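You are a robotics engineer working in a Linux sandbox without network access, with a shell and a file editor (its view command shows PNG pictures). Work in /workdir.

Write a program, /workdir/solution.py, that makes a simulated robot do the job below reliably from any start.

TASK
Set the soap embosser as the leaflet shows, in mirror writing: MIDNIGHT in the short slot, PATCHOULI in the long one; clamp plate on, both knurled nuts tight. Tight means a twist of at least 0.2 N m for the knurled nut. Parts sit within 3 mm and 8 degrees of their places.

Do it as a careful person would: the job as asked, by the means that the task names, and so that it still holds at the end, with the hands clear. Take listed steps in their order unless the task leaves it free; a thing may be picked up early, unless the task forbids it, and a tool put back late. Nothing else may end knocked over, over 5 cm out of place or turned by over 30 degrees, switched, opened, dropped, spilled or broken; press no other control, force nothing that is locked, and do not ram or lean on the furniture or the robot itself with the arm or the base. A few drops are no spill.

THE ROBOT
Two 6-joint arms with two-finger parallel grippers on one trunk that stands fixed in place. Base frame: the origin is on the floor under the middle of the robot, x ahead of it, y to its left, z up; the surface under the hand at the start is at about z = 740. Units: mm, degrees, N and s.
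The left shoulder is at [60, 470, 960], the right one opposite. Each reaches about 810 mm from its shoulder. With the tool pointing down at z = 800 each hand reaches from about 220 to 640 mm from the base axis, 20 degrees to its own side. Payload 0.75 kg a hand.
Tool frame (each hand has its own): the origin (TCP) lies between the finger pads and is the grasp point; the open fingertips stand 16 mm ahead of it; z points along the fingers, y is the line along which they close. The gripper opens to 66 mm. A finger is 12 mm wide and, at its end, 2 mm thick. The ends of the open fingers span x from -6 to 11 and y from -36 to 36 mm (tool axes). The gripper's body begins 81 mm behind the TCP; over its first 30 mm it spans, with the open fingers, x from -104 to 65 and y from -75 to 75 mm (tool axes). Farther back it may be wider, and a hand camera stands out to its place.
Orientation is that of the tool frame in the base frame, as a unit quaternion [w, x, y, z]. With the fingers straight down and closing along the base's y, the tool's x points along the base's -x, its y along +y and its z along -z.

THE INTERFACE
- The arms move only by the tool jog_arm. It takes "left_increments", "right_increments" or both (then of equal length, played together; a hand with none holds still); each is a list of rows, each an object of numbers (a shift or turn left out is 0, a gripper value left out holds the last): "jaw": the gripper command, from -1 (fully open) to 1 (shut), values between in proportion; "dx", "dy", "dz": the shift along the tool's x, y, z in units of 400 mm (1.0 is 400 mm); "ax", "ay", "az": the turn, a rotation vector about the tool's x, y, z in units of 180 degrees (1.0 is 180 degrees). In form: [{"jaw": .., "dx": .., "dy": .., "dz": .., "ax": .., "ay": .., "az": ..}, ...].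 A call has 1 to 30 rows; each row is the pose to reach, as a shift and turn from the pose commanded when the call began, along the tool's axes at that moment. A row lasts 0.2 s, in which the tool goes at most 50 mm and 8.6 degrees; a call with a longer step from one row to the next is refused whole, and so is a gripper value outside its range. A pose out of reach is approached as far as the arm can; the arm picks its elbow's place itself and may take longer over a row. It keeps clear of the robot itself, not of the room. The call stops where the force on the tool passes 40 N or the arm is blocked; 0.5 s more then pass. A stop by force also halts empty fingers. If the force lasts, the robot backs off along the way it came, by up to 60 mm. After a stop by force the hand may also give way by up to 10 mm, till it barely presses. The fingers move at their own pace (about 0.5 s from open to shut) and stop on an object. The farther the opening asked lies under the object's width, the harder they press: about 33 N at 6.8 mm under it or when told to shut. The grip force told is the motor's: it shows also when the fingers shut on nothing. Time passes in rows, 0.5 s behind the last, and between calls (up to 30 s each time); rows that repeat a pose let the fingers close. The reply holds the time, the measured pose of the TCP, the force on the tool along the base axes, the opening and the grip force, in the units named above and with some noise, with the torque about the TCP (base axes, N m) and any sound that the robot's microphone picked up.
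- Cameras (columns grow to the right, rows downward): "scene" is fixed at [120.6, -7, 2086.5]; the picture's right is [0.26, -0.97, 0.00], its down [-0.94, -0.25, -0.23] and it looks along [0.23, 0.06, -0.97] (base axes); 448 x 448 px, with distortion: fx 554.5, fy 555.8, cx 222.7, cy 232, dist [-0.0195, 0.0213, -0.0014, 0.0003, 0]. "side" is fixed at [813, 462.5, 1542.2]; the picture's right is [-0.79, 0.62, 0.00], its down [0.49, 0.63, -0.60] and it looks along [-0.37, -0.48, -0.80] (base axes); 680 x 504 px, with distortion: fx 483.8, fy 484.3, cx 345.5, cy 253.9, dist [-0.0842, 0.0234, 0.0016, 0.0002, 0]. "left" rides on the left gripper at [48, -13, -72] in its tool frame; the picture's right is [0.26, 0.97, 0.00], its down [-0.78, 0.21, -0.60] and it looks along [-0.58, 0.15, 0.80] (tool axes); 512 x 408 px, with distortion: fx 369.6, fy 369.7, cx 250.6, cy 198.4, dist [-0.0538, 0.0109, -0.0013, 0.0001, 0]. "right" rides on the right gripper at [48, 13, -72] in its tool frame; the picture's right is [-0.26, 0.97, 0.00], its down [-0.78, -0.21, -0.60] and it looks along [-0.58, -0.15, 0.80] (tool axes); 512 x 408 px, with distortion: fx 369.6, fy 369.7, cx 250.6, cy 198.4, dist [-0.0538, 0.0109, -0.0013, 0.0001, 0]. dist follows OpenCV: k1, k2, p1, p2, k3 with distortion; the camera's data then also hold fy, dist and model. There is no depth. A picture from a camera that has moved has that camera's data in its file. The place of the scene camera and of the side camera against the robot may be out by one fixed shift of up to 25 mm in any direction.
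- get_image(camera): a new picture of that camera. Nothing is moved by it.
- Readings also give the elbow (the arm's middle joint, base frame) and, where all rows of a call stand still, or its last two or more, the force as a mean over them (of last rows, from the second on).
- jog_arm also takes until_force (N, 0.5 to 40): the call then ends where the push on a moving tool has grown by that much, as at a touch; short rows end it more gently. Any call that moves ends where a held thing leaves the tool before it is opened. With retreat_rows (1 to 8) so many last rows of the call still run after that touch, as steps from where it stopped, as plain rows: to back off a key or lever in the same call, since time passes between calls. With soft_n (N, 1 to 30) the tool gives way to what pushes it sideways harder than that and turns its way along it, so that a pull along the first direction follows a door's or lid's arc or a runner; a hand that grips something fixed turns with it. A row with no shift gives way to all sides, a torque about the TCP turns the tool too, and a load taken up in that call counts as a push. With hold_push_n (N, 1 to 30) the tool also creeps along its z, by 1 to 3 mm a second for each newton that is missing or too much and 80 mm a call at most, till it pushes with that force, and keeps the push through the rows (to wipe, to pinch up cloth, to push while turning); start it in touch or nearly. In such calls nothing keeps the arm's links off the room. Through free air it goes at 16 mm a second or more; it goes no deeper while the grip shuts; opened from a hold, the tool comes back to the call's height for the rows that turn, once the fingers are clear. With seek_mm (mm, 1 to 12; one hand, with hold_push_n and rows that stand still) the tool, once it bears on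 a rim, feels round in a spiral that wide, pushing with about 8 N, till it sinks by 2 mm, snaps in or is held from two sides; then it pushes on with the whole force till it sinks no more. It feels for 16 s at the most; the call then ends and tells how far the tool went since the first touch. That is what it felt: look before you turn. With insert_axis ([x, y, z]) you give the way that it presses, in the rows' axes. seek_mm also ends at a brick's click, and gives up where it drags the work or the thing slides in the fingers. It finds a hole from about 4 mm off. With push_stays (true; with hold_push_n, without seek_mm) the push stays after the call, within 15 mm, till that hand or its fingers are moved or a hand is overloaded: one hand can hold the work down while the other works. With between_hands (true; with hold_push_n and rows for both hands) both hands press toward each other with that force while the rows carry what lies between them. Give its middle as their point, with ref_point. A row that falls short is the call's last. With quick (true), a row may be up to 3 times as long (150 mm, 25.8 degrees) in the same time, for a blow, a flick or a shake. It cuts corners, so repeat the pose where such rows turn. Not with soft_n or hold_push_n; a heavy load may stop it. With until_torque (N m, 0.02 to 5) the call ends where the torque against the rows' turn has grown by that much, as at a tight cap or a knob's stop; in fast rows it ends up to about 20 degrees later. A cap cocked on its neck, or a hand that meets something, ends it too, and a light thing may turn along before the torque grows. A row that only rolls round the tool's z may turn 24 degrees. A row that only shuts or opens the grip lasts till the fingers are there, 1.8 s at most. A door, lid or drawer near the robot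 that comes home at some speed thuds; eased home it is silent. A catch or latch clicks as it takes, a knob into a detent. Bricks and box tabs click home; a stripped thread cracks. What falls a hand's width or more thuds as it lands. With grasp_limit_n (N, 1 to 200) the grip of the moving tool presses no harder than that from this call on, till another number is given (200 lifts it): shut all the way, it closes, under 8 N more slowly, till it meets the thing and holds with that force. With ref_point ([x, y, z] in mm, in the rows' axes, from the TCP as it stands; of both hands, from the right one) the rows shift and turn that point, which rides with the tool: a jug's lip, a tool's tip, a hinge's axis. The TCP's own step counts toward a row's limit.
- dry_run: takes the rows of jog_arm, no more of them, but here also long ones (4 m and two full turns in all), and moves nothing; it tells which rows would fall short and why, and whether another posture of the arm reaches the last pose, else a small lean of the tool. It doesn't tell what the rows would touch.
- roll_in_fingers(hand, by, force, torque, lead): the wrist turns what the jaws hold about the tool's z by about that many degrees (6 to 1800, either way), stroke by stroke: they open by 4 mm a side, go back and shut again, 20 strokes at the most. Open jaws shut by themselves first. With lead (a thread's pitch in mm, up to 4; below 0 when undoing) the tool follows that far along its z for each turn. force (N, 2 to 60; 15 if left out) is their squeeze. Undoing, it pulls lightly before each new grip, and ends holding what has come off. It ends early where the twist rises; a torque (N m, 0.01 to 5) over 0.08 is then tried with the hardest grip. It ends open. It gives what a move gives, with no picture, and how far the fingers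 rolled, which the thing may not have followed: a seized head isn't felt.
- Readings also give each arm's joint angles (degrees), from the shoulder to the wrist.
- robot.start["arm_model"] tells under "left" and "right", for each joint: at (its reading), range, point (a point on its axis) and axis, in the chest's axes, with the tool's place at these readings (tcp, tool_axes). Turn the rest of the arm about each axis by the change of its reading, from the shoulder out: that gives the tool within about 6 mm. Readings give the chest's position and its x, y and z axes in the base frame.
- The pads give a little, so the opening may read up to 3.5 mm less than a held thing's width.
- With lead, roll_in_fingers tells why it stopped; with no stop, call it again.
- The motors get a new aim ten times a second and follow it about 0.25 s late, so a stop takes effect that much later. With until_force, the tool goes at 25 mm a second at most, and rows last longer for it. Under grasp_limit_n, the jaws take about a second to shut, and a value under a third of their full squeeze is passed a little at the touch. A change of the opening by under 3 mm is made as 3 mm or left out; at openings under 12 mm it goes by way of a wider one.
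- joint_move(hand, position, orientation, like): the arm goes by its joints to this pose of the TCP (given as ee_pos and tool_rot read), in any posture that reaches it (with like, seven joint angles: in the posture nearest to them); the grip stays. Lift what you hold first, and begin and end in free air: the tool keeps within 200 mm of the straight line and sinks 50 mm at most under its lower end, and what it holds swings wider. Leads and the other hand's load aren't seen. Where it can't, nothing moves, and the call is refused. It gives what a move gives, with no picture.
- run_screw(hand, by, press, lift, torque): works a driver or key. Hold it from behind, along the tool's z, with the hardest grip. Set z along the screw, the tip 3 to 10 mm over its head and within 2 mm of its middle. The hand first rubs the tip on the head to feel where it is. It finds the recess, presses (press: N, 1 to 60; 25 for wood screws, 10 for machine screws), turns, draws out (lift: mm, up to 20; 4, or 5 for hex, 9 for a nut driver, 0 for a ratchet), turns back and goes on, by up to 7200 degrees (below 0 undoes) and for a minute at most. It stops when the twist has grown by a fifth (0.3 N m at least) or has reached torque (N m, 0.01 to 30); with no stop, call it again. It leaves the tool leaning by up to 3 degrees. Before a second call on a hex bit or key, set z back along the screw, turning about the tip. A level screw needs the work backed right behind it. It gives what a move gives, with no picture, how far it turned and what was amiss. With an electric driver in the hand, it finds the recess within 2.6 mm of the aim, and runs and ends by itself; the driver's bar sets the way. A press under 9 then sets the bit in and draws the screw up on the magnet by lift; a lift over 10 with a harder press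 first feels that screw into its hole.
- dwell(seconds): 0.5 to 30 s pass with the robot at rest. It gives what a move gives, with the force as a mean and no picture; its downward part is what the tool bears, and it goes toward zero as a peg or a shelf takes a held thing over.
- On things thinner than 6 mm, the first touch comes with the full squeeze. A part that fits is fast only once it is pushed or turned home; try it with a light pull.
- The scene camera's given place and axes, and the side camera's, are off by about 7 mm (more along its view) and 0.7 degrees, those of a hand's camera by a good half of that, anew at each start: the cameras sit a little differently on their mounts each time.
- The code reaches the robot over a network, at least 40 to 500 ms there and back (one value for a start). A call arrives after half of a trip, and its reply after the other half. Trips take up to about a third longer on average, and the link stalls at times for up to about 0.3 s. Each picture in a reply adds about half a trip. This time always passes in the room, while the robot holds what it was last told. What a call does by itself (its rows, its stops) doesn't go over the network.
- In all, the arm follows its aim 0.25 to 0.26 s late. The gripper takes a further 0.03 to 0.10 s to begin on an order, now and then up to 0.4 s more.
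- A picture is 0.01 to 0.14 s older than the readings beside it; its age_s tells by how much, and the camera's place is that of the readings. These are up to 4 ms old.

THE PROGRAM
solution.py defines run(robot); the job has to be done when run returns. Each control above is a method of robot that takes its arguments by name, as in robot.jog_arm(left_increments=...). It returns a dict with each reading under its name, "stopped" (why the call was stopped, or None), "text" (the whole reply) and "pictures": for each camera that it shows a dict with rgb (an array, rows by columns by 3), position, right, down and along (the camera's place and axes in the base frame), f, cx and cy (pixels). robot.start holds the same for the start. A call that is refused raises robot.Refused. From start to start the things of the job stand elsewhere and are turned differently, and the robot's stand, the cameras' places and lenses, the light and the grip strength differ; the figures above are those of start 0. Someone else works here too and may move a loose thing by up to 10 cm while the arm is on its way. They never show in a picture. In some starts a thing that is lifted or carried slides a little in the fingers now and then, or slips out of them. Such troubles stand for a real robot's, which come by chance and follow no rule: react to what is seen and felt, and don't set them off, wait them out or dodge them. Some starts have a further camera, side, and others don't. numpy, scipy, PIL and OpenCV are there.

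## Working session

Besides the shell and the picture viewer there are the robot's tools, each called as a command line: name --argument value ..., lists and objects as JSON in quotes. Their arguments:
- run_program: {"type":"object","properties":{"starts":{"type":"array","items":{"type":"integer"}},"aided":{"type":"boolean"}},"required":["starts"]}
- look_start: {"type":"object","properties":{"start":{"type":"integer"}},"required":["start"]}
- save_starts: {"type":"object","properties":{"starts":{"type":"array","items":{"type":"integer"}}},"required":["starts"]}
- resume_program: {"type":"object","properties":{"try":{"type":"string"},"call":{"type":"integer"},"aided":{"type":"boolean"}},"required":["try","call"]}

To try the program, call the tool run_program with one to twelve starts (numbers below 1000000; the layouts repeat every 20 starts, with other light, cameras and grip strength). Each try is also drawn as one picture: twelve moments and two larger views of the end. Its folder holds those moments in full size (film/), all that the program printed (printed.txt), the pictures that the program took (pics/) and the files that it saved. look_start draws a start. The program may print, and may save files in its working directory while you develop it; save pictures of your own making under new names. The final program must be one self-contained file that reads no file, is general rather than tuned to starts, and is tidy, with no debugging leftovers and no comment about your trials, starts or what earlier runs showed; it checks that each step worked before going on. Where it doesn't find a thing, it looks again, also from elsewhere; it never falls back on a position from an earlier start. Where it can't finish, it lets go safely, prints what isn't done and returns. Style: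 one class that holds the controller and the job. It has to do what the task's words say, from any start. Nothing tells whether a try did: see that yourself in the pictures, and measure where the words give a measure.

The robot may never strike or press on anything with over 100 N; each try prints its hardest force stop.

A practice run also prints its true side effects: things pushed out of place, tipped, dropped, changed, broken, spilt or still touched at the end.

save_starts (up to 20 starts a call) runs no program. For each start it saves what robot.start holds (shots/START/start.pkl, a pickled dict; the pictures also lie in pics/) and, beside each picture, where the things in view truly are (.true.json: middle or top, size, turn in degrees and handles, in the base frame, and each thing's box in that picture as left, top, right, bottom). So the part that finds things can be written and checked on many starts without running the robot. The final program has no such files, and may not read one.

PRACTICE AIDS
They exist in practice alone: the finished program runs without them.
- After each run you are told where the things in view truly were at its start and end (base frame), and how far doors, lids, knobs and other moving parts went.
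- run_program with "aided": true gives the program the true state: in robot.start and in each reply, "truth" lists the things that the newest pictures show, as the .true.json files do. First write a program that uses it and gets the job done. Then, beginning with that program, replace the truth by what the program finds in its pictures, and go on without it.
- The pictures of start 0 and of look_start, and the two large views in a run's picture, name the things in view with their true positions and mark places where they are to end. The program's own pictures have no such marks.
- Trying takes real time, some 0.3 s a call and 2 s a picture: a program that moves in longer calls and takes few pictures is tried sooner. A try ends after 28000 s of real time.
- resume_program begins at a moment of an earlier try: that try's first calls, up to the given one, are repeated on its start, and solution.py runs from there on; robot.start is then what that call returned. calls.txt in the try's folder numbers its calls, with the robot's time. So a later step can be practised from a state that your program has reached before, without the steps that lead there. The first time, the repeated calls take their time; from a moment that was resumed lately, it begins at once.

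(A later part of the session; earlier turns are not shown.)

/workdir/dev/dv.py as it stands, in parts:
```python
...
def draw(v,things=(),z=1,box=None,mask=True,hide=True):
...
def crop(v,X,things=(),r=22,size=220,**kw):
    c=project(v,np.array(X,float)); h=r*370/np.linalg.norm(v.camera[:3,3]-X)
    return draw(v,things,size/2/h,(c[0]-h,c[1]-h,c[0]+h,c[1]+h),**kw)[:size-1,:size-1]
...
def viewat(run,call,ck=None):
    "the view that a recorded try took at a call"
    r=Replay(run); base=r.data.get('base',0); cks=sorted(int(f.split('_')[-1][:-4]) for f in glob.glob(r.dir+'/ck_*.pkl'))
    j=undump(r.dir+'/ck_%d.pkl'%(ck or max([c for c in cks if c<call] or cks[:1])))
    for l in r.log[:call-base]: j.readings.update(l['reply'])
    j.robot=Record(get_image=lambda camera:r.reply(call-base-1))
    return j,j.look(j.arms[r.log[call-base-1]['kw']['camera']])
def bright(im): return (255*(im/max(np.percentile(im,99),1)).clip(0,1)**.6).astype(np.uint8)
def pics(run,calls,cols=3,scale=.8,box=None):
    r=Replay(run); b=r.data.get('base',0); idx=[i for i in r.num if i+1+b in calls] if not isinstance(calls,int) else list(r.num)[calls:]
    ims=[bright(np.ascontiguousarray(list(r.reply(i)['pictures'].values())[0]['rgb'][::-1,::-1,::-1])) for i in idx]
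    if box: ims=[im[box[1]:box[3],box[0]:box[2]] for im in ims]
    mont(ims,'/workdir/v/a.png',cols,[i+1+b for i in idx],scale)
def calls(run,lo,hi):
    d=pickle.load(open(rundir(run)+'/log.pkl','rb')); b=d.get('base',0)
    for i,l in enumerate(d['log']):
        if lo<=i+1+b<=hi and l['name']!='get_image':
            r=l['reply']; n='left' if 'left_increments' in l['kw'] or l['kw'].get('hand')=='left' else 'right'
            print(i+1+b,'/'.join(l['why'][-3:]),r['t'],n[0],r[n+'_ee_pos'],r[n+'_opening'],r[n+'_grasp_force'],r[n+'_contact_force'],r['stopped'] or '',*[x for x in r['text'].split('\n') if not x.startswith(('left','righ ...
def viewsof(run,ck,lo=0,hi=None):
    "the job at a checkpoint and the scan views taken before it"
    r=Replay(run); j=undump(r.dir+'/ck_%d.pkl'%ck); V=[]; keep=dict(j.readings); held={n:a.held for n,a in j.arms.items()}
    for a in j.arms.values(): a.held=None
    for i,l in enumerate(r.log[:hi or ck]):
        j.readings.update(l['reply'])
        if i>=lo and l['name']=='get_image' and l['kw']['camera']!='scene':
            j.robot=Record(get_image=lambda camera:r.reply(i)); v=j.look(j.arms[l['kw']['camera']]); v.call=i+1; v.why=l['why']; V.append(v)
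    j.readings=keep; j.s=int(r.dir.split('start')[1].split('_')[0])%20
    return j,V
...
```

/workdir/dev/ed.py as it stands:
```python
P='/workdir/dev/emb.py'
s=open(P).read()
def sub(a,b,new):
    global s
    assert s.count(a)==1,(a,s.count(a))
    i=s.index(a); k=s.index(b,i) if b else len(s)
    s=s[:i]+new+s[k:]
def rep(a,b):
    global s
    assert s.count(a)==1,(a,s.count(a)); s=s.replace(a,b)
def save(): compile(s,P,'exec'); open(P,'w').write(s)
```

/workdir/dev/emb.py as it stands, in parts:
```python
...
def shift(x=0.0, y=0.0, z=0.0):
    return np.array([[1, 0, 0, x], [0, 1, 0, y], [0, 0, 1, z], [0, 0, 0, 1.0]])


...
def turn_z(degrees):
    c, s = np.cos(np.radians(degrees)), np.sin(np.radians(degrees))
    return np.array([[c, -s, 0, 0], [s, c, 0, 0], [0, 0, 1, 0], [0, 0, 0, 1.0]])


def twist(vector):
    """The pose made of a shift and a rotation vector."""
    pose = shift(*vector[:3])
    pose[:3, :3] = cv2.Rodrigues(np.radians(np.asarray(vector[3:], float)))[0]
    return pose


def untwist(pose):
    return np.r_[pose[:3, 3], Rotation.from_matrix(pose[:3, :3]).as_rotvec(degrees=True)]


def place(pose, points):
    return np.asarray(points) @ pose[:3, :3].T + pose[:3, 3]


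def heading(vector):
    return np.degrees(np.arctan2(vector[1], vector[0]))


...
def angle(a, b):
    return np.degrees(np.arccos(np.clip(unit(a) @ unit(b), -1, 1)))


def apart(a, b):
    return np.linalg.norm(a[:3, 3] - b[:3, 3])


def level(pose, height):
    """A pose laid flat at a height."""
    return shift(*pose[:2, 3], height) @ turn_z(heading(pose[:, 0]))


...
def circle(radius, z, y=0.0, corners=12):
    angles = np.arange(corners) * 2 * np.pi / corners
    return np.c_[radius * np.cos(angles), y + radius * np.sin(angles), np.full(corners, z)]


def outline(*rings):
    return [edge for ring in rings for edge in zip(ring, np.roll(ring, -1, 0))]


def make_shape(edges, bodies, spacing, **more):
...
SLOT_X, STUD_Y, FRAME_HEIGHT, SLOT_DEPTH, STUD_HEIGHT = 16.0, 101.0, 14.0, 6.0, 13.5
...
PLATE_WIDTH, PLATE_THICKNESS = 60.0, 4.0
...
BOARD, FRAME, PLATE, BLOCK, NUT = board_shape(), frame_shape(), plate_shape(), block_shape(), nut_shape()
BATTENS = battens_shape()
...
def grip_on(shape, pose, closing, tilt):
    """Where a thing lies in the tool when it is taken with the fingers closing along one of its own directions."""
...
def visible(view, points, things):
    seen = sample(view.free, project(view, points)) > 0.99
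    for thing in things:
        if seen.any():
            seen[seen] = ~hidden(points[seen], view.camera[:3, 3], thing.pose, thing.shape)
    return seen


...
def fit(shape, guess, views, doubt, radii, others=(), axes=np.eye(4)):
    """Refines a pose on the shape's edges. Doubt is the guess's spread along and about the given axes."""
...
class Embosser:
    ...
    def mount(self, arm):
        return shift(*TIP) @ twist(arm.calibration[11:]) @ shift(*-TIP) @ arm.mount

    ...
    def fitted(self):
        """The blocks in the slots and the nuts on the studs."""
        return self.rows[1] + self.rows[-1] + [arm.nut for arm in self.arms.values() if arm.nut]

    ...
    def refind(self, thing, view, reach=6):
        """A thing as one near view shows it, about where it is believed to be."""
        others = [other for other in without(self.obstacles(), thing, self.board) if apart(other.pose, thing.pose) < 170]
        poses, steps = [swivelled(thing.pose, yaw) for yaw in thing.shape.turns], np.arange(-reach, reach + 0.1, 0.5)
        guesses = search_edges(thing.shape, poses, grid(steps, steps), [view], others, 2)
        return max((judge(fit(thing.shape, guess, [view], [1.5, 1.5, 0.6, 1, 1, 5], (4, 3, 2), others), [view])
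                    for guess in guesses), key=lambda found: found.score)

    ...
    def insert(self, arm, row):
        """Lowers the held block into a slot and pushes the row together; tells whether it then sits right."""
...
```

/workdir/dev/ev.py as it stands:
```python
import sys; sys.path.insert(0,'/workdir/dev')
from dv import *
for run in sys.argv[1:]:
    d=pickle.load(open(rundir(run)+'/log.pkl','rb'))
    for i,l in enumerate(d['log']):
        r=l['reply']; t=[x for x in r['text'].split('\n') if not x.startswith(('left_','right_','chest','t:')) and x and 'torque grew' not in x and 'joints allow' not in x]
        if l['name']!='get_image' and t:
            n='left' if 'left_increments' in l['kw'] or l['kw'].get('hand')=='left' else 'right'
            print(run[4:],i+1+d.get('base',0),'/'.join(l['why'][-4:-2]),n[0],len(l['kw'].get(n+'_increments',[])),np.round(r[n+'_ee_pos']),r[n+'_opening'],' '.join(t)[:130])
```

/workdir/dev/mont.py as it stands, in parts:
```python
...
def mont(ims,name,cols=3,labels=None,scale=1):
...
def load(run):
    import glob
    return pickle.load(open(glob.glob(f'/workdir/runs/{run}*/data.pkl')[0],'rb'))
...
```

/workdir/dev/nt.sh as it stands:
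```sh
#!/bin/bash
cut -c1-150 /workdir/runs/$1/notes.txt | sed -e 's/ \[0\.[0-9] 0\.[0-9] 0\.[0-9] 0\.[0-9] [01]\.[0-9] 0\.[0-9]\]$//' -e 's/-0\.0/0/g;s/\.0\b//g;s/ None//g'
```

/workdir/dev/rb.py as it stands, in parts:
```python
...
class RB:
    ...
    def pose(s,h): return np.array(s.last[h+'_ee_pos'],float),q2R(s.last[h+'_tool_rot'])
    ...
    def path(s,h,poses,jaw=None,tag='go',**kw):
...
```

```bash
cd /workdir; export OMP_NUM_THREADS=1; dev/nt.sh 016_start2 | sed -n '412,481p' | cut -c1-110; dev/nt.sh 016_start16 | sed -n '322,392p' | cut -c1-110
```

```text
813 at [0.7 -0.8 -3.5 0 -0.2 0]
816 grip 59.20 0.81 166 [0.1 -0.8 1.7 0.1 -1 0]
818 grip 59.20 0.82 167 [-0.2 -0.1 -0.1 -0.1 0.2 -0.1]
818 frame 0.96 32 [0.1 0.5 -0.3 0 0 -0.2] [0.2 1.1 0.5 0.2 0.3 0.2]
823 over (0, 0) [0 0 24.8 0.2 -0.1 -0.3]
825 down 14 [-0.8 0.5 15.2 0.1 0 -0.4] [-2.3, 3.2, 1.4]
827 down 0.08 [-0.2 1 3.4 0.2 0 0] [-0.4, 1, 0.9]
832 laid 0.77 111 [-0.5 0.7 -2.9 1.4 0.2 0.2] [0.1 1 0.4 0.4 0.6 0.1]
832 CHECK putting on the right nut
832 way right 97.50 7.50 -0.56
832 plan left 0 1.52 True 1.00
835 confirm 0.54 50 [0.2 -0.2 -0.1 0.1 -0.1 0]
837 at [0.7 -0.1 -0.5 -0.1 0.2 -0.2]
840 grip 24.80 0.58 43 [-0.6 -0.5 0.2 0 0.6 0]
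840 slid 0.41 [-2.9 -0.2 4.9 0 0.8 0]
842 grip 24.80 0.59 42 [-0.1 0 0.1 0 0.4 0]
842 slid 0.29 [-3.1 -0.1 4.6 0 -0.4 0]
849 confirm 0.79 50 [0.7 -0.5 0 0 0 0]
849 plan right 34 0.90 False 1.00
853 confirm 0.76 45 [-0.3 0.5 -0.1 -0.4 -0.5 0]
856 at [0.1 -0.7 -0.7 0.1 -0.1 -0.1]
859 grip 24.80 0.63 45 [0.3 -0.3 -0.3 0 0 0]
861 grip 24.80 0.71 48 [0.2 -0.3 -0.2 0 0.4 0]
861 plate 0.58 96 [1.4 3.2 0.2 -0.4 -0.1 0.7]
867 over [0.7 0.9 14.5]
868 down [3.3 3.8 14.1] [-4.8, -5.1, 9.5]
875 over [0.3 1.3 14.1]
876 down [2.7 4.8 13.4] [-5.8, -5.1, 9.8]
883 over [1.2 0.3 13.9]
884 down [3.7 5 13.2] [-1.6, -1.6, 8.4]
891 over [-2 -2.7 10.3]
892 down [-0.5 -0.4 10.2] [-6, -7.7, 9.6]
899 over [0.6 1.6 14.1]
900 down [1.8 2.4 10] [-7.8, -9, 8.2]
907 over [0.5 -0.8 14.8]
908 down [3.7 2.6 13.9] [-7.4, -7.1, 7.8]
909 TROUBLE the nut did not go onto its stud
909 CHECK trouble
974 found nut nut E
974 CHECK putting on the right nut
974 way right 97.50 7.50 -0.56
974 plan right 28 0.93 False 1.00
977 confirm 0.77 51
983 at [-0.5 -0.3 -0.2 -0.1 0.1 0]
986 grip 24.60 0.69 46 [-0.9 -0.5 -0.8 0 -0.5 0]
988 grip 24.60 0.79 46 [0 -0.3 -0.1 0 0.1 0]
988 plate 0.77 104 [0.1 0.8 -0.2 0 0.1 0]
992 over [-0.1 0.2 11.9]
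993 down [0.4 2.1 10.7] [-6, -6.7, 6.9]
1000 over [2.1 2.1 18]
1001 down [3.4 2.2 10.5] [-2.6, -2.7, 5.9]
1008 over [1 -1.1 8.8]
1009 down [2 -0.9 7.6] [-0.9, -1.1, 1.6]
1015 over [-1.5 -0.5 12]
1016 down [-1 0.4 10.5] [-6, -6.6, 6.1]
1020 over [0.1 0.9 11.8]
1021 down [2.3 2.4 10.4] [-8, -6.6, 6.4]
1027 over [-0.3 -1.8 12.2]
1028 down [0.7 -1.1 6.1] [-3.3, -4.2, 3.6]
1033 nut right 0.76 [-1.6 -0.3 6]
1035 stroke True 24.40 12.00
1039 nut right 0.79 [-1.2 -0.9 6.1]
1041 stroke True 24.10 10.00
1043 CHECK putting on the left nut
1043 way left 127.50 -22.50 0.00
1043 plan left -20 1.42 True 0.96
1046 confirm 0.73 48 [0.1 0 -0.2 -0.1 0 0.3]
1049 at [0 -0.7 0.3 -0.1 -0.4 0]
1051 TROUBLE it slipped out of the fingers
1051 CHECK trouble
661 plate left 20 0.54
663 confirm 0.94 158 [0.4 0.1 0.4 0.2 0 0.1]
666 at [0.4 -0.6 0.4 -0.1 0.2 0.2]
669 grip 59.50 0.90 170 [-0.5 -0.5 -0.2 -0.2 -0.2 -0.2]
671 grip 59.50 0.91 171 [-0.1 0 0 -0.1 0 0.1]
671 frame 0.00 6 [0 0 -0.7 -0.1 0.1 0] [2 1.5 0.8 0.2 0.3 1]
671 TROUBLE the frame is not where it was
671 CHECK trouble
732 sits M 0.74 102 0.96 0.96 -0.35 [0 0.4 0.2 -0.2 -0.1 -0.3]
732 sits I 0.72 141 0.90 0.90 -0.39 [0 -0.3 0.1 -0.1 0.5 0.4]
732 sits D 0.70 138 0.91 0.91 00 [0 0.5 0.1 -0.1 0 0.4]
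732 sits N 0.58 125 0.83 0.83 0.07 [0 0.2 -0.3 0.1 -0.3 0.2]
732 sits I 0.69 180 0.90 0.90 -1.35 [0 -0.3 0.1 -0.1 -0.6 0]
732 sits G 0.71 183 0.87 0.87 -0.35 [0 0.2 0.1 0 -0.1 -0.1]
732 sits H 0.69 178 0.89 0.89 0.66 [0 -0.1 0.2 0.2 0.3 -0.7]
732 sits T 0.84 206 0.95 0.95 0.14 [0 0.4 0.3 0.2 -0.4 0.1]
732 sits P 0.80 51 0.96 0.96 0.05 [0 0.1 0 0 0 -0.3]
732 sits A 0.68 80 0.91 0.91 -0.55 [0 0.5 0 -0.2 0.5 -0.1]
732 sits T 0.71 102 0.90 0.90 -0.43 [0 0 0.1 -0.1 0 -0.3]
732 sits C 0.61 118 0.91 0.91 -1.86 [0 0.5 -0.1 -0.3 -0.4 -0.3]
732 sits H 0.62 144 0.87 0.87 -1.91 [0 0.2 0 -0.2 -0.4 -0.2]
732 sits O 0.71 143 0.89 0.89 -1.80 [0 0.1 0 -0.3 -0.3 -0.3]
732 sits U 0.71 190 0.89 0.89 -1.56 [0 -0.2 0.1 -0.1 -1 0.6]
732 sits L 0.71 186 0.86 0.86 -0.62 [0 0 0.2 -0.3 0.4 -0.4]
732 sits I 0.78 202 0.93 0.93 -0.26 [0 -0.3 0.2 0 0.2 -0.1]
737 found nut nut E
737 CHECK the clamp plate
737 plate left 20 0.54
739 confirm 0.96 164 [0.3 0.6 0.1 -0.2 0.5 0.1]
742 at [-0.4 -0.2 -0.5 -0.5 -0.2 -0.1]
745 grip 59.50 0.77 172 [-0.3 -0.2 0.6 0.2 -0.1 0.3]
747 grip 59.50 0.78 172 [-0.3 -0.2 -0.2 0.1 0.2 -0.1]
747 frame 0.90 38 [-0.2 0.4 0 0 0 0] [0.2 1.1 0.4 0.2 0.3 0.2]
751 over (0, 0) [-0.1 -0.3 25.3 0.1 0.2 0]
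753 down 14 [0 0.2 12.3 0.4 0.3 -0.1] [-1.9, 2.1, 0.2]
755 down 4.27 [1 0.1 5 0.2 0 0] [-0.3, -0.5, 3.6]
760 laid 0.91 85 [0.5 -1 -0.6 0.1 0 0] [0.1 1.1 0.4 0.3 0.6 0.1]
760 CHECK putting on the right nut
760 way right 97.50 7.50 -0.56
760 plan right 34 0.98 False 1.00
763 confirm 0.79 52 [0.6 0.2 0.2 0.7 -0.4 -0.1]
768 at [0.3 0.6 -0.5 0 0 0.4]
771 grip 25.10 0.82 47 [0.1 -0.3 -0.5 -0.2 -0.2 0.1]
773 grip 25.10 0.79 47 [0.1 -0.2 -0.1 0 0.1 0]
773 plate 0.78 112 [0.2 0.5 0.4 -0.1 -0.2 -0.1]
779 over [2 0.7 13.7]
780 down [3.8 2.7 10.4] [-1.3, -1.8, 6.1]
785 over [0.1 0.3 13.7]
786 down [0.4 -0.3 6.1] [-4.9, -7.5, 5.1]
791 nut right 0.75 [-0.5 0.7 6.4]
796 stroke True 24.50 11.00
800 nut right 0.79 [-1.1 0.9 6]
802 stroke True 24.30 4.00
804 CHECK putting on the left nut
804 way left 127.50 -22.50 0.00
804 plan left 0 0.02 False 1.00
807 confirm 0.64 50 [0 0.4 -0.1 0.1 -0.1 0]
810 at [0.3 0 -0.2 -0.2 0.2 0.2]
813 grip 24.90 0.59 43 [0 -0.3 0 0 0.4 0]
813 slid 0.60 [-1.5 -0.1 1.7 0 0.6 0]
816 grip 24.90 0.69 44 [-0.3 -0.1 0.1 0 1.1 0]
816 plate 0.65 29 [-1.9 -0.6 0.2 0.6 0 -1.1]
818 over [0.3 -0.4 11.7]
819 down [2.5 -2.1 7.6] [-0.5, -0.4, 6.4]
826 over [0.6 -0.5 12.5]
827 down [1.3 -0.6 6.9] [-3.1, 1.5, 8.7]
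832 nut left 0.32 [1.4 -6.5 6.3]
832 TROUBLE the nut is not on its stud
832 CHECK trouble
892 found E
892 CHECK tightening the right nut
```

```bash
cd /workdir; export OMP_NUM_THREADS=1; cat > t.py <<'E'
import sys; sys.path.insert(0,'/workdir/dev')
from dv import *
pics('016_start16',[773,791,800,816,832],3,.75)
d=pickle.load(open(rundir('016_start16')+'/log.pkl','rb'))
for i in list(range(779,802))+list(range(816,832)):
    l=d['log'][i]; r=l['reply']; n='left' if i>810 else 'right'
    if l['name']!='get_image': print(i+1,l['why'][-3:-1],np.array(r[n+'_ee_pos']),r[n+'_opening'],r[n+'_contact_force'],r[n+'_wrist_torque'][2],np.delete(r[n+'_joint angles'],2).round().astype(int),[x for x in r['text'].split('\n') if 'heard' in x])
E
python t.py | sed "s/'//g" | cut -c1-140; dev/nt.sh 016_start16 | sed -n '392,420p' | cut -c1-110 | head -12
```

```text
780 [slide, drive] [453.2  51.3 791.9] 25.1 [-1.3, -1.8, 6.1] 0.01 [ 46  62  46  32  54 -69] []
781 [slide, drive] [449.8  48.9 797.5] 25.1 [2.8, 2.7, -3.9] -0.02 [ 46  61  46  31  56 -68] []
782 [slide, drive] [449.4  49.5 796.9] 25.1 [-2.1, -2.6, 1.3] 0.07 [ 46  61  46  31  56 -68] []
783 [settle, drive] [450.9  47.9 794.6] 25.1 [-0.6, -0.2, 1.5] -0.03 [ 45  62  46  31  56 -68] []
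784 [settle, drive] [449.8  47.6 792. ] 25.1 [-4.4, -4.7, 1.7] -0.01 [ 45  62  46  31  56 -68] []
785 [settle, drive] [450.1  49.  795.3] 25.1 [1.1, 0.8, -2.0] 0.0 [ 45  62  45  31  57 -68] []
786 [slide, drive] [450.3  48.4 787.7] 24.9 [-4.9, -7.5, 5.1] -0.04 [ 45  63  45  31  57 -68] []
787 [swing, drive] [447.3  54.6 791.9] 24.9 [-3.9, -7.3, 2.7] 0.07 [ 62  63  44 -34  57  68] []
788 [start_nut, set_jaws] [447.6  54.3 791.1] 36.9 [3.0, 4.6, 0.5] 0.0 [ 62  63  44 -35  57  68] []
789 [swing, drive] [448.7  48.9 784.3] 36.9 [-6.1, -5.7, 2.6] -0.05 [ 46  62  46  32  56 -69] []
790 [reach_nut, set_jaws] [449.   49.1 784.5] 36.9 [-6.0, -5.8, 1.5] -0.04 [ 46  63  45  32  56 -69] []
792 [settle, drive] [449.9  49.6 785.7] 36.9 [1.5, 1.9, -2.8] 0.02 [ 46  63  45  32  56 -69] []
793 [settle, drive] [449.6  49.4 786. ] 36.9 [1.4, 1.8, -2.6] 0.0 [ 46  63  45  32  56 -69] []
794 [settle, drive] [450.1  50.  787.4] 36.9 [-1.3, -0.5, -2.6] -0.03 [ 46  63  45  32  56 -69] []
795 [grip_nut, set_jaws] [450.5  50.3 787.9] 24.9 [3.9, 3.8, -0.3] -0.04 [ 46  62  45  32  56 -69] []
796 [swing, drive] [447.9  54.8 792.2] 24.5 [-5.0, -9.7, 2.1] 0.11 [ 62  64  43 -34  58  67] []
797 [stroke, set_jaws] [448.   54.5 791.6] 36.5 [2.4, 5.4, -0.3] 0.01 [ 62  64  43 -34  58  68] []
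798 [reach_nut, set_jaws] [447.9  54.5 791.5] 36.5 [2.3, 4.8, -0.5] 0.03 [ 62  64  43 -34  58  68] []
799 [swing, drive] [449.1  49.  786.6] 36.5 [-6.2, -6.5, 0.7] -0.07 [ 45  63  45  31  56 -68] []
801 [grip_nut, set_jaws] [449.4  49.2 786.6] 24.5 [-6.5, -6.7, 2.1] -0.04 [ 45  63  44  31  57 -68] []
802 [swing, drive] [446.   54.6 791. ] 24.3 [-3.9, -6.5, 1.3] 0.04 [ 62  64  43 -34  58  67] []
817 [slide, drive] [453.5 258.6 794.9] 24.9 [-1.6, 1.9, 0.5] 0.05 [ 29  34  94  -3  54 152] []
818 [settle, drive] [453.9 256.5 795.2] 24.9 [-0.2, 0.6, -3.4] -0.07 [ 30  34  94  -3  54 152] []
819 [slide, drive] [455.8 254.8 791.1] 24.5 [-0.5, -0.4, 6.4] 0.0 [ 30  34  94  -3  53 152] []
820 [slide, drive] [453.6 256.  803.3] 24.5 [0.5, 0.4, -3.7] 0.07 [ 30  32  94  -3  55 152] []
821 [slide, drive] [454.2 257.8 798.2] 24.5 [1.5, 0.1, 1.6] -0.03 [ 29  33  94  -3  54 152] []
822 [settle, drive] [452.4 256.7 795.5] 24.5 [0.8, 0.0, 2.0] 0.0 [ 30  33  94  -3  54 152] []
823 [settle, drive] [455.2 256.  797.1] 24.5 [-0.4, -0.1, -3.4] -0.04 [ 30  33  94  -3  54 152] []
824 [settle, drive] [453.9 256.5 795.8] 24.5 [-0.7, 0.2, 0.9] -0.02 [ 30  34  94  -3  54 152] []
825 [settle, drive] [453.1 257.7 795.4] 24.5 [3.3, -1.6, -3.1] -0.05 [ 30  34  94  -3  55 152] []
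826 [settle, drive] [454.3 256.4 796.1] 24.5 [1.3, -0.4, -2.6] 0.0 [ 30  34  94  -3  54 152] []
827 [slide, drive] [455.  256.2 790.5] 24.3 [-3.1, 1.5, 8.7] 0.02 [ 30  34  94  -3  54 152] []
828 [swing, drive] [453.2 255.9 790.4] 24.3 [-3.9, 1.3, 8.5] 0.04 [30 34 94 -3 54  2] []
829 [start_nut, set_jaws] [453.5 256.  787.4] 37.2 [-1.1, 1.6, 2.0] -0.02 [30 35 94 -3 54  2] []
830 [swing, drive] [453.5 256.  787.7] 37.2 [-1.7, 0.8, -0.1] -0.07 [ 30  35  94  -3  54 152] []
831 [reach_nut, set_jaws] [453.5 255.5 787.8] 37.2 [-0.2, 0.5, -1.0] -0.06 [ 30  35  94  -3  54 152] []
892 CHECK tightening the right nut
894 nut left 0.43 [-3.6 -4.4 5.6]
896 nut left 0.47 [-3.9 -5.2 5.8]
899 nut right 0.76 [-1.5 0.1 5.6]
901 nut right 0.75 [-1.5 0.2 5.6]
903 stroke True 24.30 9.00
907 nut right 0.75 [-3.1 0.2 5.6]
909 stroke True 24.30 7.00
913 nut right 0.75 [-2.8 0.2 5.6]
916 stroke True 24.30 10.00
920 nut right 0.71 [-4.1 -0.1 5]
923 stroke True 24.30 8.00
```

View /workdir/v/a.png

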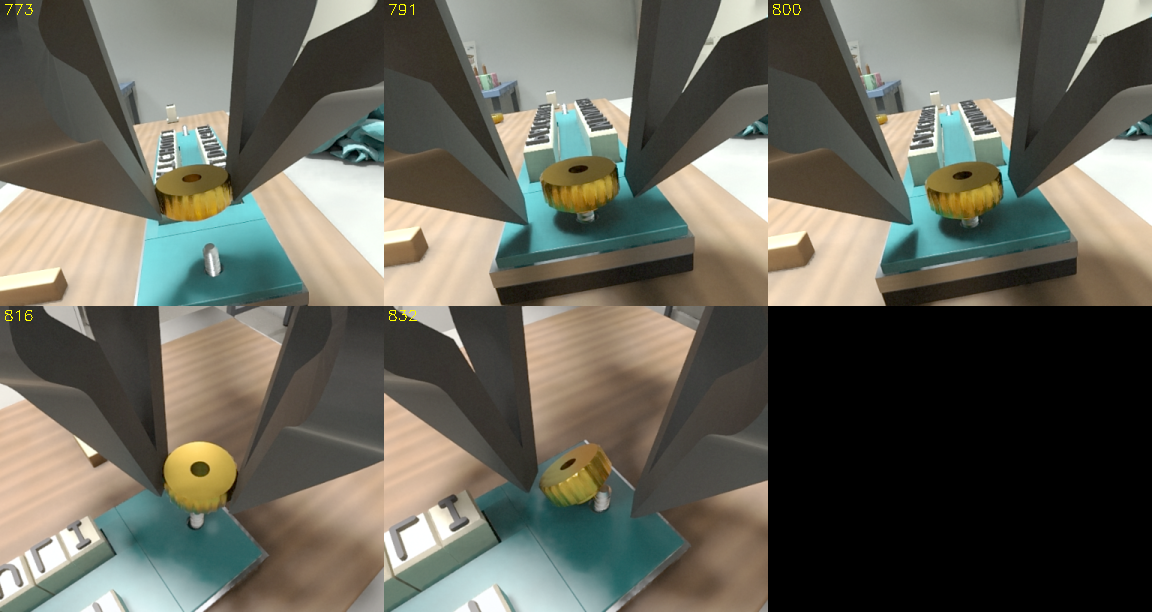

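```bash
cd /workdir; export OMP_NUM_THREADS=1; cat > t.py <<'E'
import sys; sys.path.insert(0,'/workdir/dev')
from dv import *
j,v=viewat('016_start2',1046); n=[t for t in j.loose if t.shape is NUT][0]; print(n.pose[:3,3],n.pose[:3,2])
j2,v2=viewat('016_start16',816); j3,v3=viewat('016_start16',773)
mont([draw(v,[n],mask=False),draw(v2,[j2.plate],3,(170,50,340,186),mask=False),draw(v3,[j3.plate],3,(140,20,310,156),mask=False)],'/workdir/v/a.png',3,None,.8)
calls('016_start2',1047,1052); calls('016_start4',788,797)
E
python t.py | sed 's/joints allow.*\]//' | cut -c1-190; python dev/ev.py 016_start{0,2,4,8,9,11,12,14,16,18} | cut -c1-170 | head -40
```

```text
start2 1051 pick/slide l 5 [276. 386. 806.] 0.0 heard: thud stopped in row 5 (left hand): the held thing left the tool; the commanded pose is now the measured one
start2 1052 work/recover l 0 [276. 386. 806.] 0.0 heard: thud
start4 796 put_down/travel l 19 [380. 209. 802.] 0.0 stopped in row 19 (left hand): the held thing left the tool; the commanded pose is now the measured one
start4 797 work/recover l 0 [380. 209. 802.] 0.0 heard: thud, thud, thud
start9 210 put_down/settle l 2 [415. 211. 788.] 12.9 heard: thud, thud, thud, thudTraceback (most recent call last):
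  File "/workdir/t.py", line 3, in <module>
    j,v=viewat('016_start2',1046); n=[t for t in j.loose if t.shape is NUT][0]; print(n.pose[:3,3],n.pose[:3,2])
        ~~~~~~^^^^^^^^^^^^^^^^^^^
  File "/workdir/dev/dv.py", line 45, in viewat
    return j,j.look(j.arms[r.log[call-base-1]['kw']['camera']])
             ~~~~~~^^^^^^^^^^^^^^^^^^^^^^^^^^^^^^^^^^^^^^^^^^^^
  File "/workdir/dev/emb.py", line 825, in look
    view.joints = inverse(arm.side, invert(arm.shoulder) @ view.camera @ invert(arm.told_mount))
                                                                                ^^^^^^^^^^^^^^
AttributeError: 'types.SimpleNamespace' object has no attribute 'told_mount'
```

View /workdir/v/a.png

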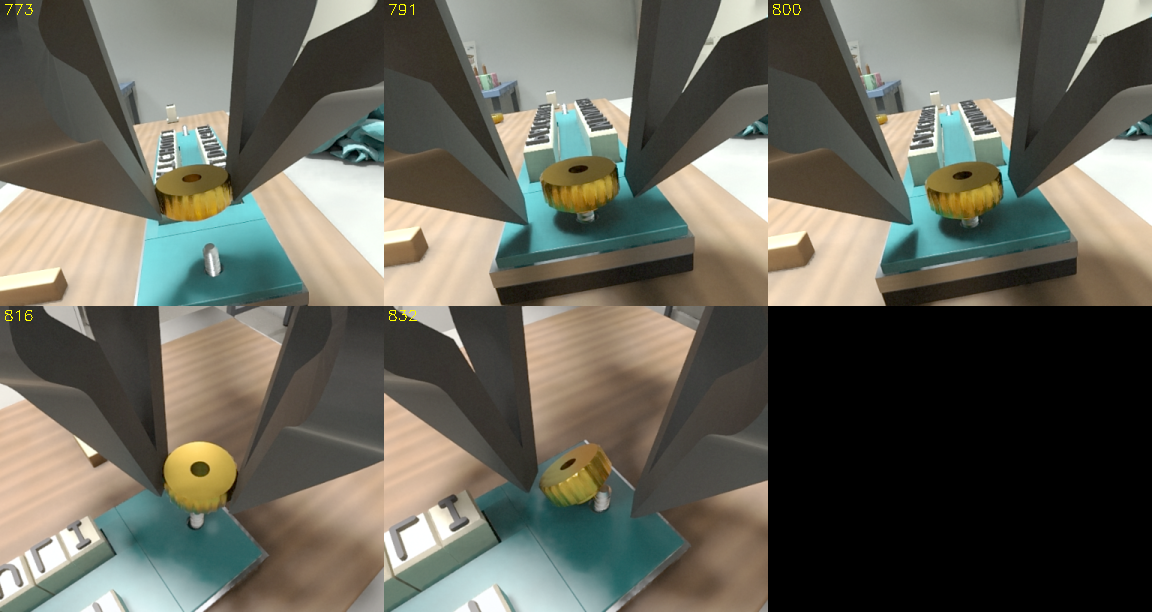

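```bash
cd /workdir; export OMP_NUM_THREADS=1; python - <<'E'
s=open('dev/devtools.py').read()
s=s.replace("    if robot is not None: j.readings.update(robot.start)\n","""    for a in j.arms.values():
        if not hasattr(a,'told_mount'): a.told_mount=a.mount; a.mount=a.mount@emb.twist(a.calibration[11:]); a.calibration=np.r_[a.calibration[:11],np.zeros(6)]
    if robot is not None: j.readings.update(robot.start)
""")
open('dev/devtools.py','w').write(s)
E
python t.py | sed 's/joints allow.*\]//' | cut -c1-190
```

```text
[274.75 395.96 750.03] [-0.29 -0.06  0.96]
1047 slide/drive/play 1706.3 l [279.3, 380.3, 779.6] 32.8 0.0 [0.9, -1.0, 2.5] 
1048 slide/drive/play 1707.9 l [277.2, 386.8, 760.1] 32.8 0.1 [1.2, 0.4, 2.4] 
1049 settle/drive/play 1708.9 l [277.5, 384.6, 760.0] 32.8 0.0 [0.5, 1.1, -4.7] 
1050 pick/set_jaws/play 1710.0 l [278.7, 383.4, 760.7] 24.4 32.9 [0.8, -0.7, 0.0] 
1051 slide/drive/play 1712.2 l [276.3, 385.9, 806.0] 0.0 26.3 [-0.7, 0.2, -0.4] stopped in row 5 (left hand): the held thing left the tool; the commanded pose is now the measured one heard: 
1052 recover/free_hand/resync 1713.0 l [276.1, 386.1, 806.1] 0.0 25.6 [0.7, -0.7, -1.7]  heard: thud
789 slide/drive/play 1505.0 l [474.5, -40.8, 799.2] 21.6 0.1 [-2.6, 3.2, 2.1] 
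790 settle/drive/play 1506.0 l [478.1, -38.0, 812.5] 21.6 0.0 [2.7, -2.4, -3.0] 
791 settle/drive/play 1507.0 l [472.0, -35.6, 800.0] 21.6 0.1 [0.8, 0.2, 2.1] 
792 slide/drive/play 1508.7 l [473.7, -45.9, 787.7] 21.6 0.0 [-5.2, 4.8, 2.3] 
793 pick/set_jaws/play 1509.9 l [474.5, -46.9, 788.2] 13.2 25.1 [-0.3, 0.3, 0.9] 
794 slide/drive/play 1511.5 l [475.4, -46.1, 837.1] 13.2 24.8 [4.6, -4.6, -3.1] 
796 travel/drive/play 1516.3 l [380.2, 208.8, 801.9] 0.0 19.9 [0.9, -0.2, 1.5] stopped in row 19 (left hand): the held thing left the tool; the commanded pose is now the measured one stopped
797 recover/free_hand/resync 1517.1 l [379.9, 209.0, 802.1] 0.0 19.4 [0.9, -0.4, -0.1]  heard: thud, thud, thud
```

View /workdir/v/a.png

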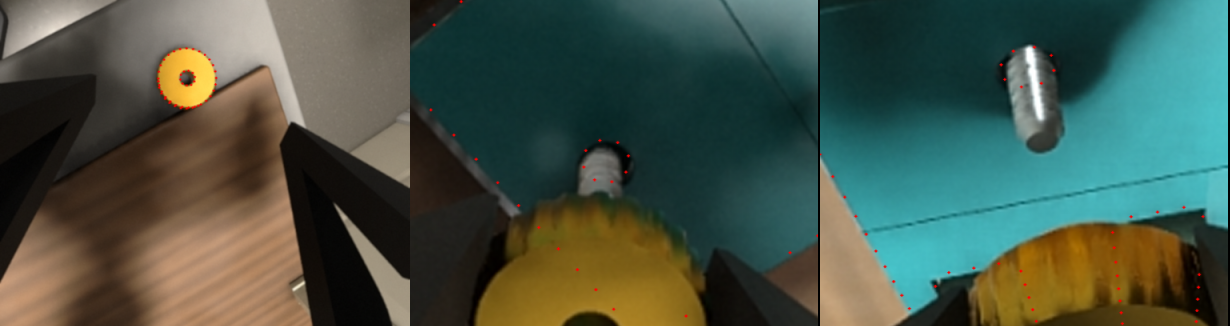

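```bash
cd /workdir; tail -12 runs/016_start2/printed.txt | cut -c1-250; ls runs/016_start2 | grep -v ck_; cat runs/016_start2/*.txt | grep -i "slip\|slid\b" | grep -v "^[0-9]* slid" | head -5 | cut -c1-200
```

```text
Trouble with letter 4 of PATCHOULI: it is not where it should be.
Trouble with putting on the right nut: the nut did not go onto its stud.
Trouble with putting on the left nut: it slipped out of the fingers.
Trouble with putting on the left nut: no nut was found.
Trouble with putting on the left nut: no nut was found.
Trouble with putting on the left nut: no nut was found.
Trouble with putting on the left nut: no nut was found.
Trouble with putting on the left nut: no nut was found.
calls.txt
film
film.png
log.pkl
notes.txt
pics
printed.txt
solution.py
1051 TROUBLE it slipped out of the fingers
Trouble with putting on the left nut: it slipped out of the fingers.
```

```bash
cd /workdir; export OMP_NUM_THREADS=1; dev/nt.sh 016_start4 | sed -n '116,126p;209,213p' | cut -c1-110; cat > t.py <<'E'
import sys; sys.path.insert(0,'/workdir/dev')
from dv import *
r=Replay('016_start4'); idx=[i+1 for i in r.num]
c=[i for i in idx if 786<=i<=795]+[i for i in idx if 440<=i<=446][-1:]
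print(c); pics('016_start4',c,3,.75)
E
python t.py
```

```text
326 CHECK trouble
377 sits M 0.54 151 0.62 0.65 4.22 [0 0.5 -0.1 -0.1 -0.3 -0.2]
377 sits I 0.63 147 0.56 0.56 3.70 [0 0.3 0.1 -0.4 0.1 -0.1]
386 found nut G H O E I P T A T nut U C ? L I
386 CHECK letter 2 of MIDNIGHT
386 plan I I True left 34 0.68 False
388 confirm 0.74 67 I [-0.1 -0.5 0 -0.4 -0.2 -1.1]
390 at [-0.5 0 -0.1 -0.1 -0.2 0]
393 grip 13.00 0.63 41 [0.1 -0.3 0.4 0.1 0.4 -0.1]
395 grip 13.00 0.71 41 [-0.1 0 0.2 0 0 -0.1]
395 frame 0.85 56 [-0.1 0.7 0.7 0 0 -0.1]
785 CHECK letter 1 of MIDNIGHT
788 confirm 0.58 44 [-1.6 0.7 4.6 -0.1 -0.6 0.2]
792 at [0.6 0.1 -0.5 -0.3 0.2 0]
795 grip 13.20 0.41 31 [0.2 0 -0.1 0 0.6 0]
795 slid 0.38 [4.3 -0.2 -2.6 0 -0.1 -0.1]
[788, 795]
```

View /workdir/v/a.png

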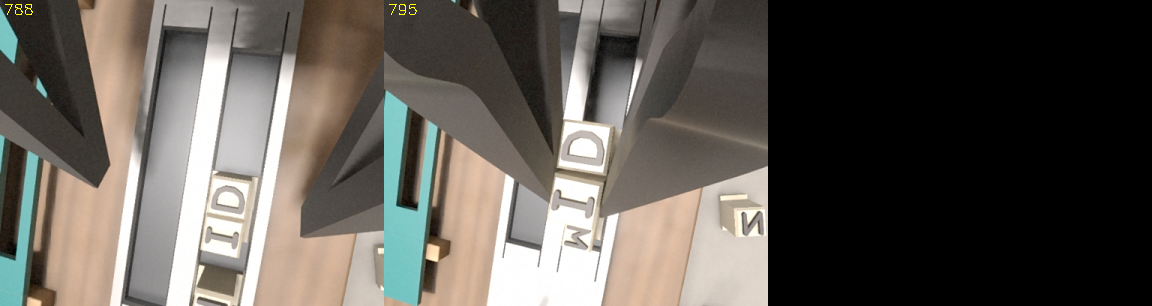

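```bash
cd /workdir; export OMP_NUM_THREADS=1; for s in 0 8 11 12 14; do grep -m1 -A7 "CHECK the clamp" runs/016_start$s/notes.txt | grep "plate [lr]\| frame " | cut -c1-30 | tr '\n' ';'; echo; done; cat > t.py <<'E'
import sys; sys.path.insert(0,'/workdir/dev')
from dv import *
import re
ims=[]
for s,k in ((0,0),(0,2),(11,0),(11,2),(16,3),(16,4)):
    run='016_start%d'%s; r=Replay(run)
    idx=[i+1 for i in r.num if 'lay_plate' in r.log[i]['why']]
    if s==16: idx=[i for i in idx if i>737]
    j,v=viewat(run,idx[k]); ims.append(bright(draw(v,[j.frame],mask=False))[::-1,::-1])
mont(ims,'/workdir/v/a.png',3,None,.75)
E
python t.py
```

```text
746 plate left 20 0.55;757 frame 0.00 5 [-0.0 0.0 -0.;757 TROUBLE the frame is not w;
955 plate left 20 0.53;966 frame 0.19 8 [3.4 -12.0 -0;966 TROUBLE the frame is not w;
711 plate left 28 4.06;721 frame 0.00 4 [-0.0 -0.0 -0;721 TROUBLE the frame is not w;
706 plate left 28 3.14;717 frame 0.00 5 [-0.0 0.0 -0.;717 TROUBLE the frame is not w;
797 plate left 20 0.55;806 frame 0.00 6 [-0.0 -0.0 -0;806 TROUBLE the frame is not w;
```

View /workdir/v/a.png

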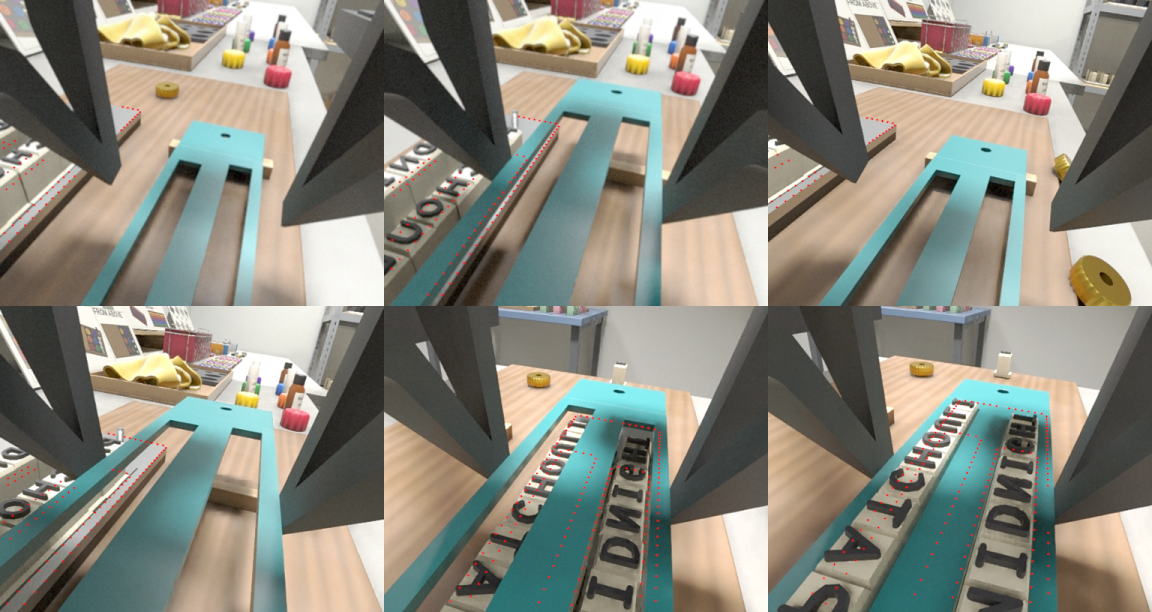

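```bash
cd /workdir; export OMP_NUM_THREADS=1; cat > e.py <<'E'
import sys; sys.path.insert(0,'/workdir/dev')
from ed import rep,sub,save
rep('''def battens_shape():''','''def stud_shape():
    """A stud from the plate's top up, as it is outlined for a camera that stands along x."""
    top = STUD_HEIGHT - PLATE_THICKNESS
    foot, shoulder, crown = circle(3, 0), circle(3, top - 1), circle(2, top)
    return make_shape([(foot[i], shoulder[i]) for i in (3, 9)] + outline(crown) + outline(shoulder)[3:9],
                      [(foot, shoulder, crown)], 0.8)


def battens_shape():''')
rep("BATTENS = battens_shape()","STUD, BATTENS = stud_shape(), battens_shape()")
rep("bores = [circle(3.7, 0, y, 8) for y","bores = [circle(3.7, 0, y) for y")
rep("[(top, bottom)], 5, face=top, holes=windows,","[(top, bottom)], 3.5, face=top, holes=windows,")
save()
E
python e.py; cat > t.py <<'E'
import sys; sys.path.insert(0,'/workdir/dev')
from dv import *
ims=[]
for run in ('016_start16','016_start2','014_start10','014_start1','013_start1','012_start1'):
    r=Replay(run); b=r.data.get('base',0)
    for i in r.num:
        w=r.log[i]['why']
        if 'start_nut' in w and w[-2]=='check_grip' and 'pick' not in w and 'put_down' not in w:
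            try: j,v=viewat(run,i+1+b)
            except Exception as e: continue
            a=v.arm; j.plate.pose=level(j.plate.pose,766); j.frame.pose=j.plate.pose@shift(z=-4)
            grip=[grip_on(NUT,np.eye(4),np.array([0,1,0]),t) for t in (0,12,20,28,34)]
            tool=j.tool(a,v.joints); nut=Record(shape=NUT,pose=max((tool@g for g in grip),key=lambda p:p[2,2])); j.loose=[nut]
            f=j.refind(j.plate,v,9); f=fit(PLATE,f.pose,[v],[2,2,1.5,.3,.3,1],(3,2,2),[nut]+j.fitted())
            foot=f.pose@shift(y=a.side*STUD_Y); foot=foot@turn_z(heading(place(invert(foot),v.camera[:3,3])))
            s=fit(STUD,foot,[v],[.7,.7,.01,.01,.01,.01],(3,2,2),[nut])
            print(run,i+1+b,a.name,'plate %.2f %d z%.1f'%(f.score,f.count,f.pose[2,3]),f.spread[:3],'stud %.2f %d'%(s.score,s.count),untwist(invert(foot)@s.pose)[:2],s.spread[:2],'elev %.0f'%(90-angle(v.camera[:3,3]-foot[:3,3],[0,0,1])))
            ims.append(bright(crop(v,foot[:3,3]+[0,0,4],[s],r=11,size=170,mask=False)))
mont(ims[:14],'/workdir/v/a.png',7)
E
python t.py
```

```text
016_start16 773 right plate 0.77 163 z766.0 [0.08 0.23 0.16] stud 0.63 42 [-0.35 -0.2 ] [0.38 0.07] elev 43
016_start16 816 left plate 0.77 48 z766.4 [0.38 0.13 0.52] stud 0.79 31 [-0.2   0.55] [0.49 0.08] elev 65
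016_start2 861 right plate 0.79 157 z765.9 [0.07 0.24 0.15] stud 0.33 42 [-0.03 -0.33] [0.27 0.11] elev 42
016_start2 988 right plate 0.76 159 z765.8 [0.07 0.24 0.17] stud 0.64 42 [-0.47  0.42] [0.31 0.07] elev 45
014_start10 907 right plate 0.82 60 z766.2 [0.16 0.11 0.55] stud 0.40 39 [-0.21  0.08] [0.31 0.1 ] elev 70
014_start10 937 left plate 0.81 33 z766.0 [0.37 0.11 0.53] stud 0.41 25 [-0.15  0.34] [0.3  0.16] elev 69
```

View /workdir/v/a.png

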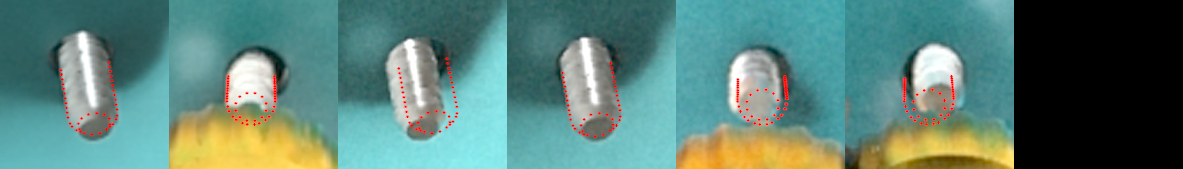

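```bash
cd /workdir; export OMP_NUM_THREADS=1; cat > t.py <<'E'
import sys; sys.path.insert(0,'/workdir/dev')
from dv import *
ims=[]; out=[]
for run in ('016_start16','016_start14','016_start12'):
    r=Replay(run); n=0
    for i in r.num:
        w=r.log[i]['why']
        if 'insert' in w and w[-2]=='release' and n<5:
            j,v=viewat(run,i+1); n+=1
            f=fit(FRAME,j.frame.pose,[v],(2,1.5,.8,.2,.3,1),(8,5,3,2),j.fitted())
            for sd in (1,-1):
                foot=f.pose@shift(y=sd*STUD_Y,z=4); foot=foot@turn_z(heading(place(invert(foot),v.camera[:3,3])))
                if visible(v,place(foot,STUD.points),j.fitted()).mean()<.95: continue
                s=max((fit(STUD,foot@shift(z=z),[v],[.01,.3,1,.01,.01,.01],(3,2,2)) for z in (-1,0,1,2,3)),key=lambda s:s.score)
                out.append((s.score,*untwist(invert(foot)@s.pose)[1:3],90-angle(v.camera[:3,3]-foot[:3,3],[0,0,1]),apart(v.camera,foot),f.spread[1]))
                ims.append(bright(crop(v,foot[:3,3]+[0,0,4],[s],r=11,size=170,mask=False)))
print(np.array(out))
mont(ims[:7],'/workdir/v/a.png',7)
E
python t.py
```

```text
[[  0.94   0.     0.47  36.94 172.38   0.31]
 [  0.93  -0.     0.32  34.78 181.42   0.33]
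 [  0.91  -0.     0.36  33.94 192.27   0.37]
 [  0.93  -0.     0.41  29.74 205.92   0.45]
 [  0.93   0.     0.53  28.2  217.84   0.49]
 [  0.88  -0.     0.37  32.96 171.03   0.32]
 [  0.9   -0.     0.34  32.62 182.52   0.36]
 [  0.91  -0.     0.38  29.73 194.7    0.41]
 [  0.89   0.    -0.93  27.28 206.52   0.47]
 [  0.92  -0.     0.42  29.24 216.16   0.47]
 [  0.91  -0.     0.45  27.2  193.44   0.41]
 [  0.93  -0.     0.43  26.9  194.58   0.4 ]
 [  0.92   0.     0.52  26.93 199.41   0.45]
 [  0.9   -0.     0.43  28.14 208.62   0.47]
 [  0.9    0.     0.57  22.6  223.64   0.57]]
```

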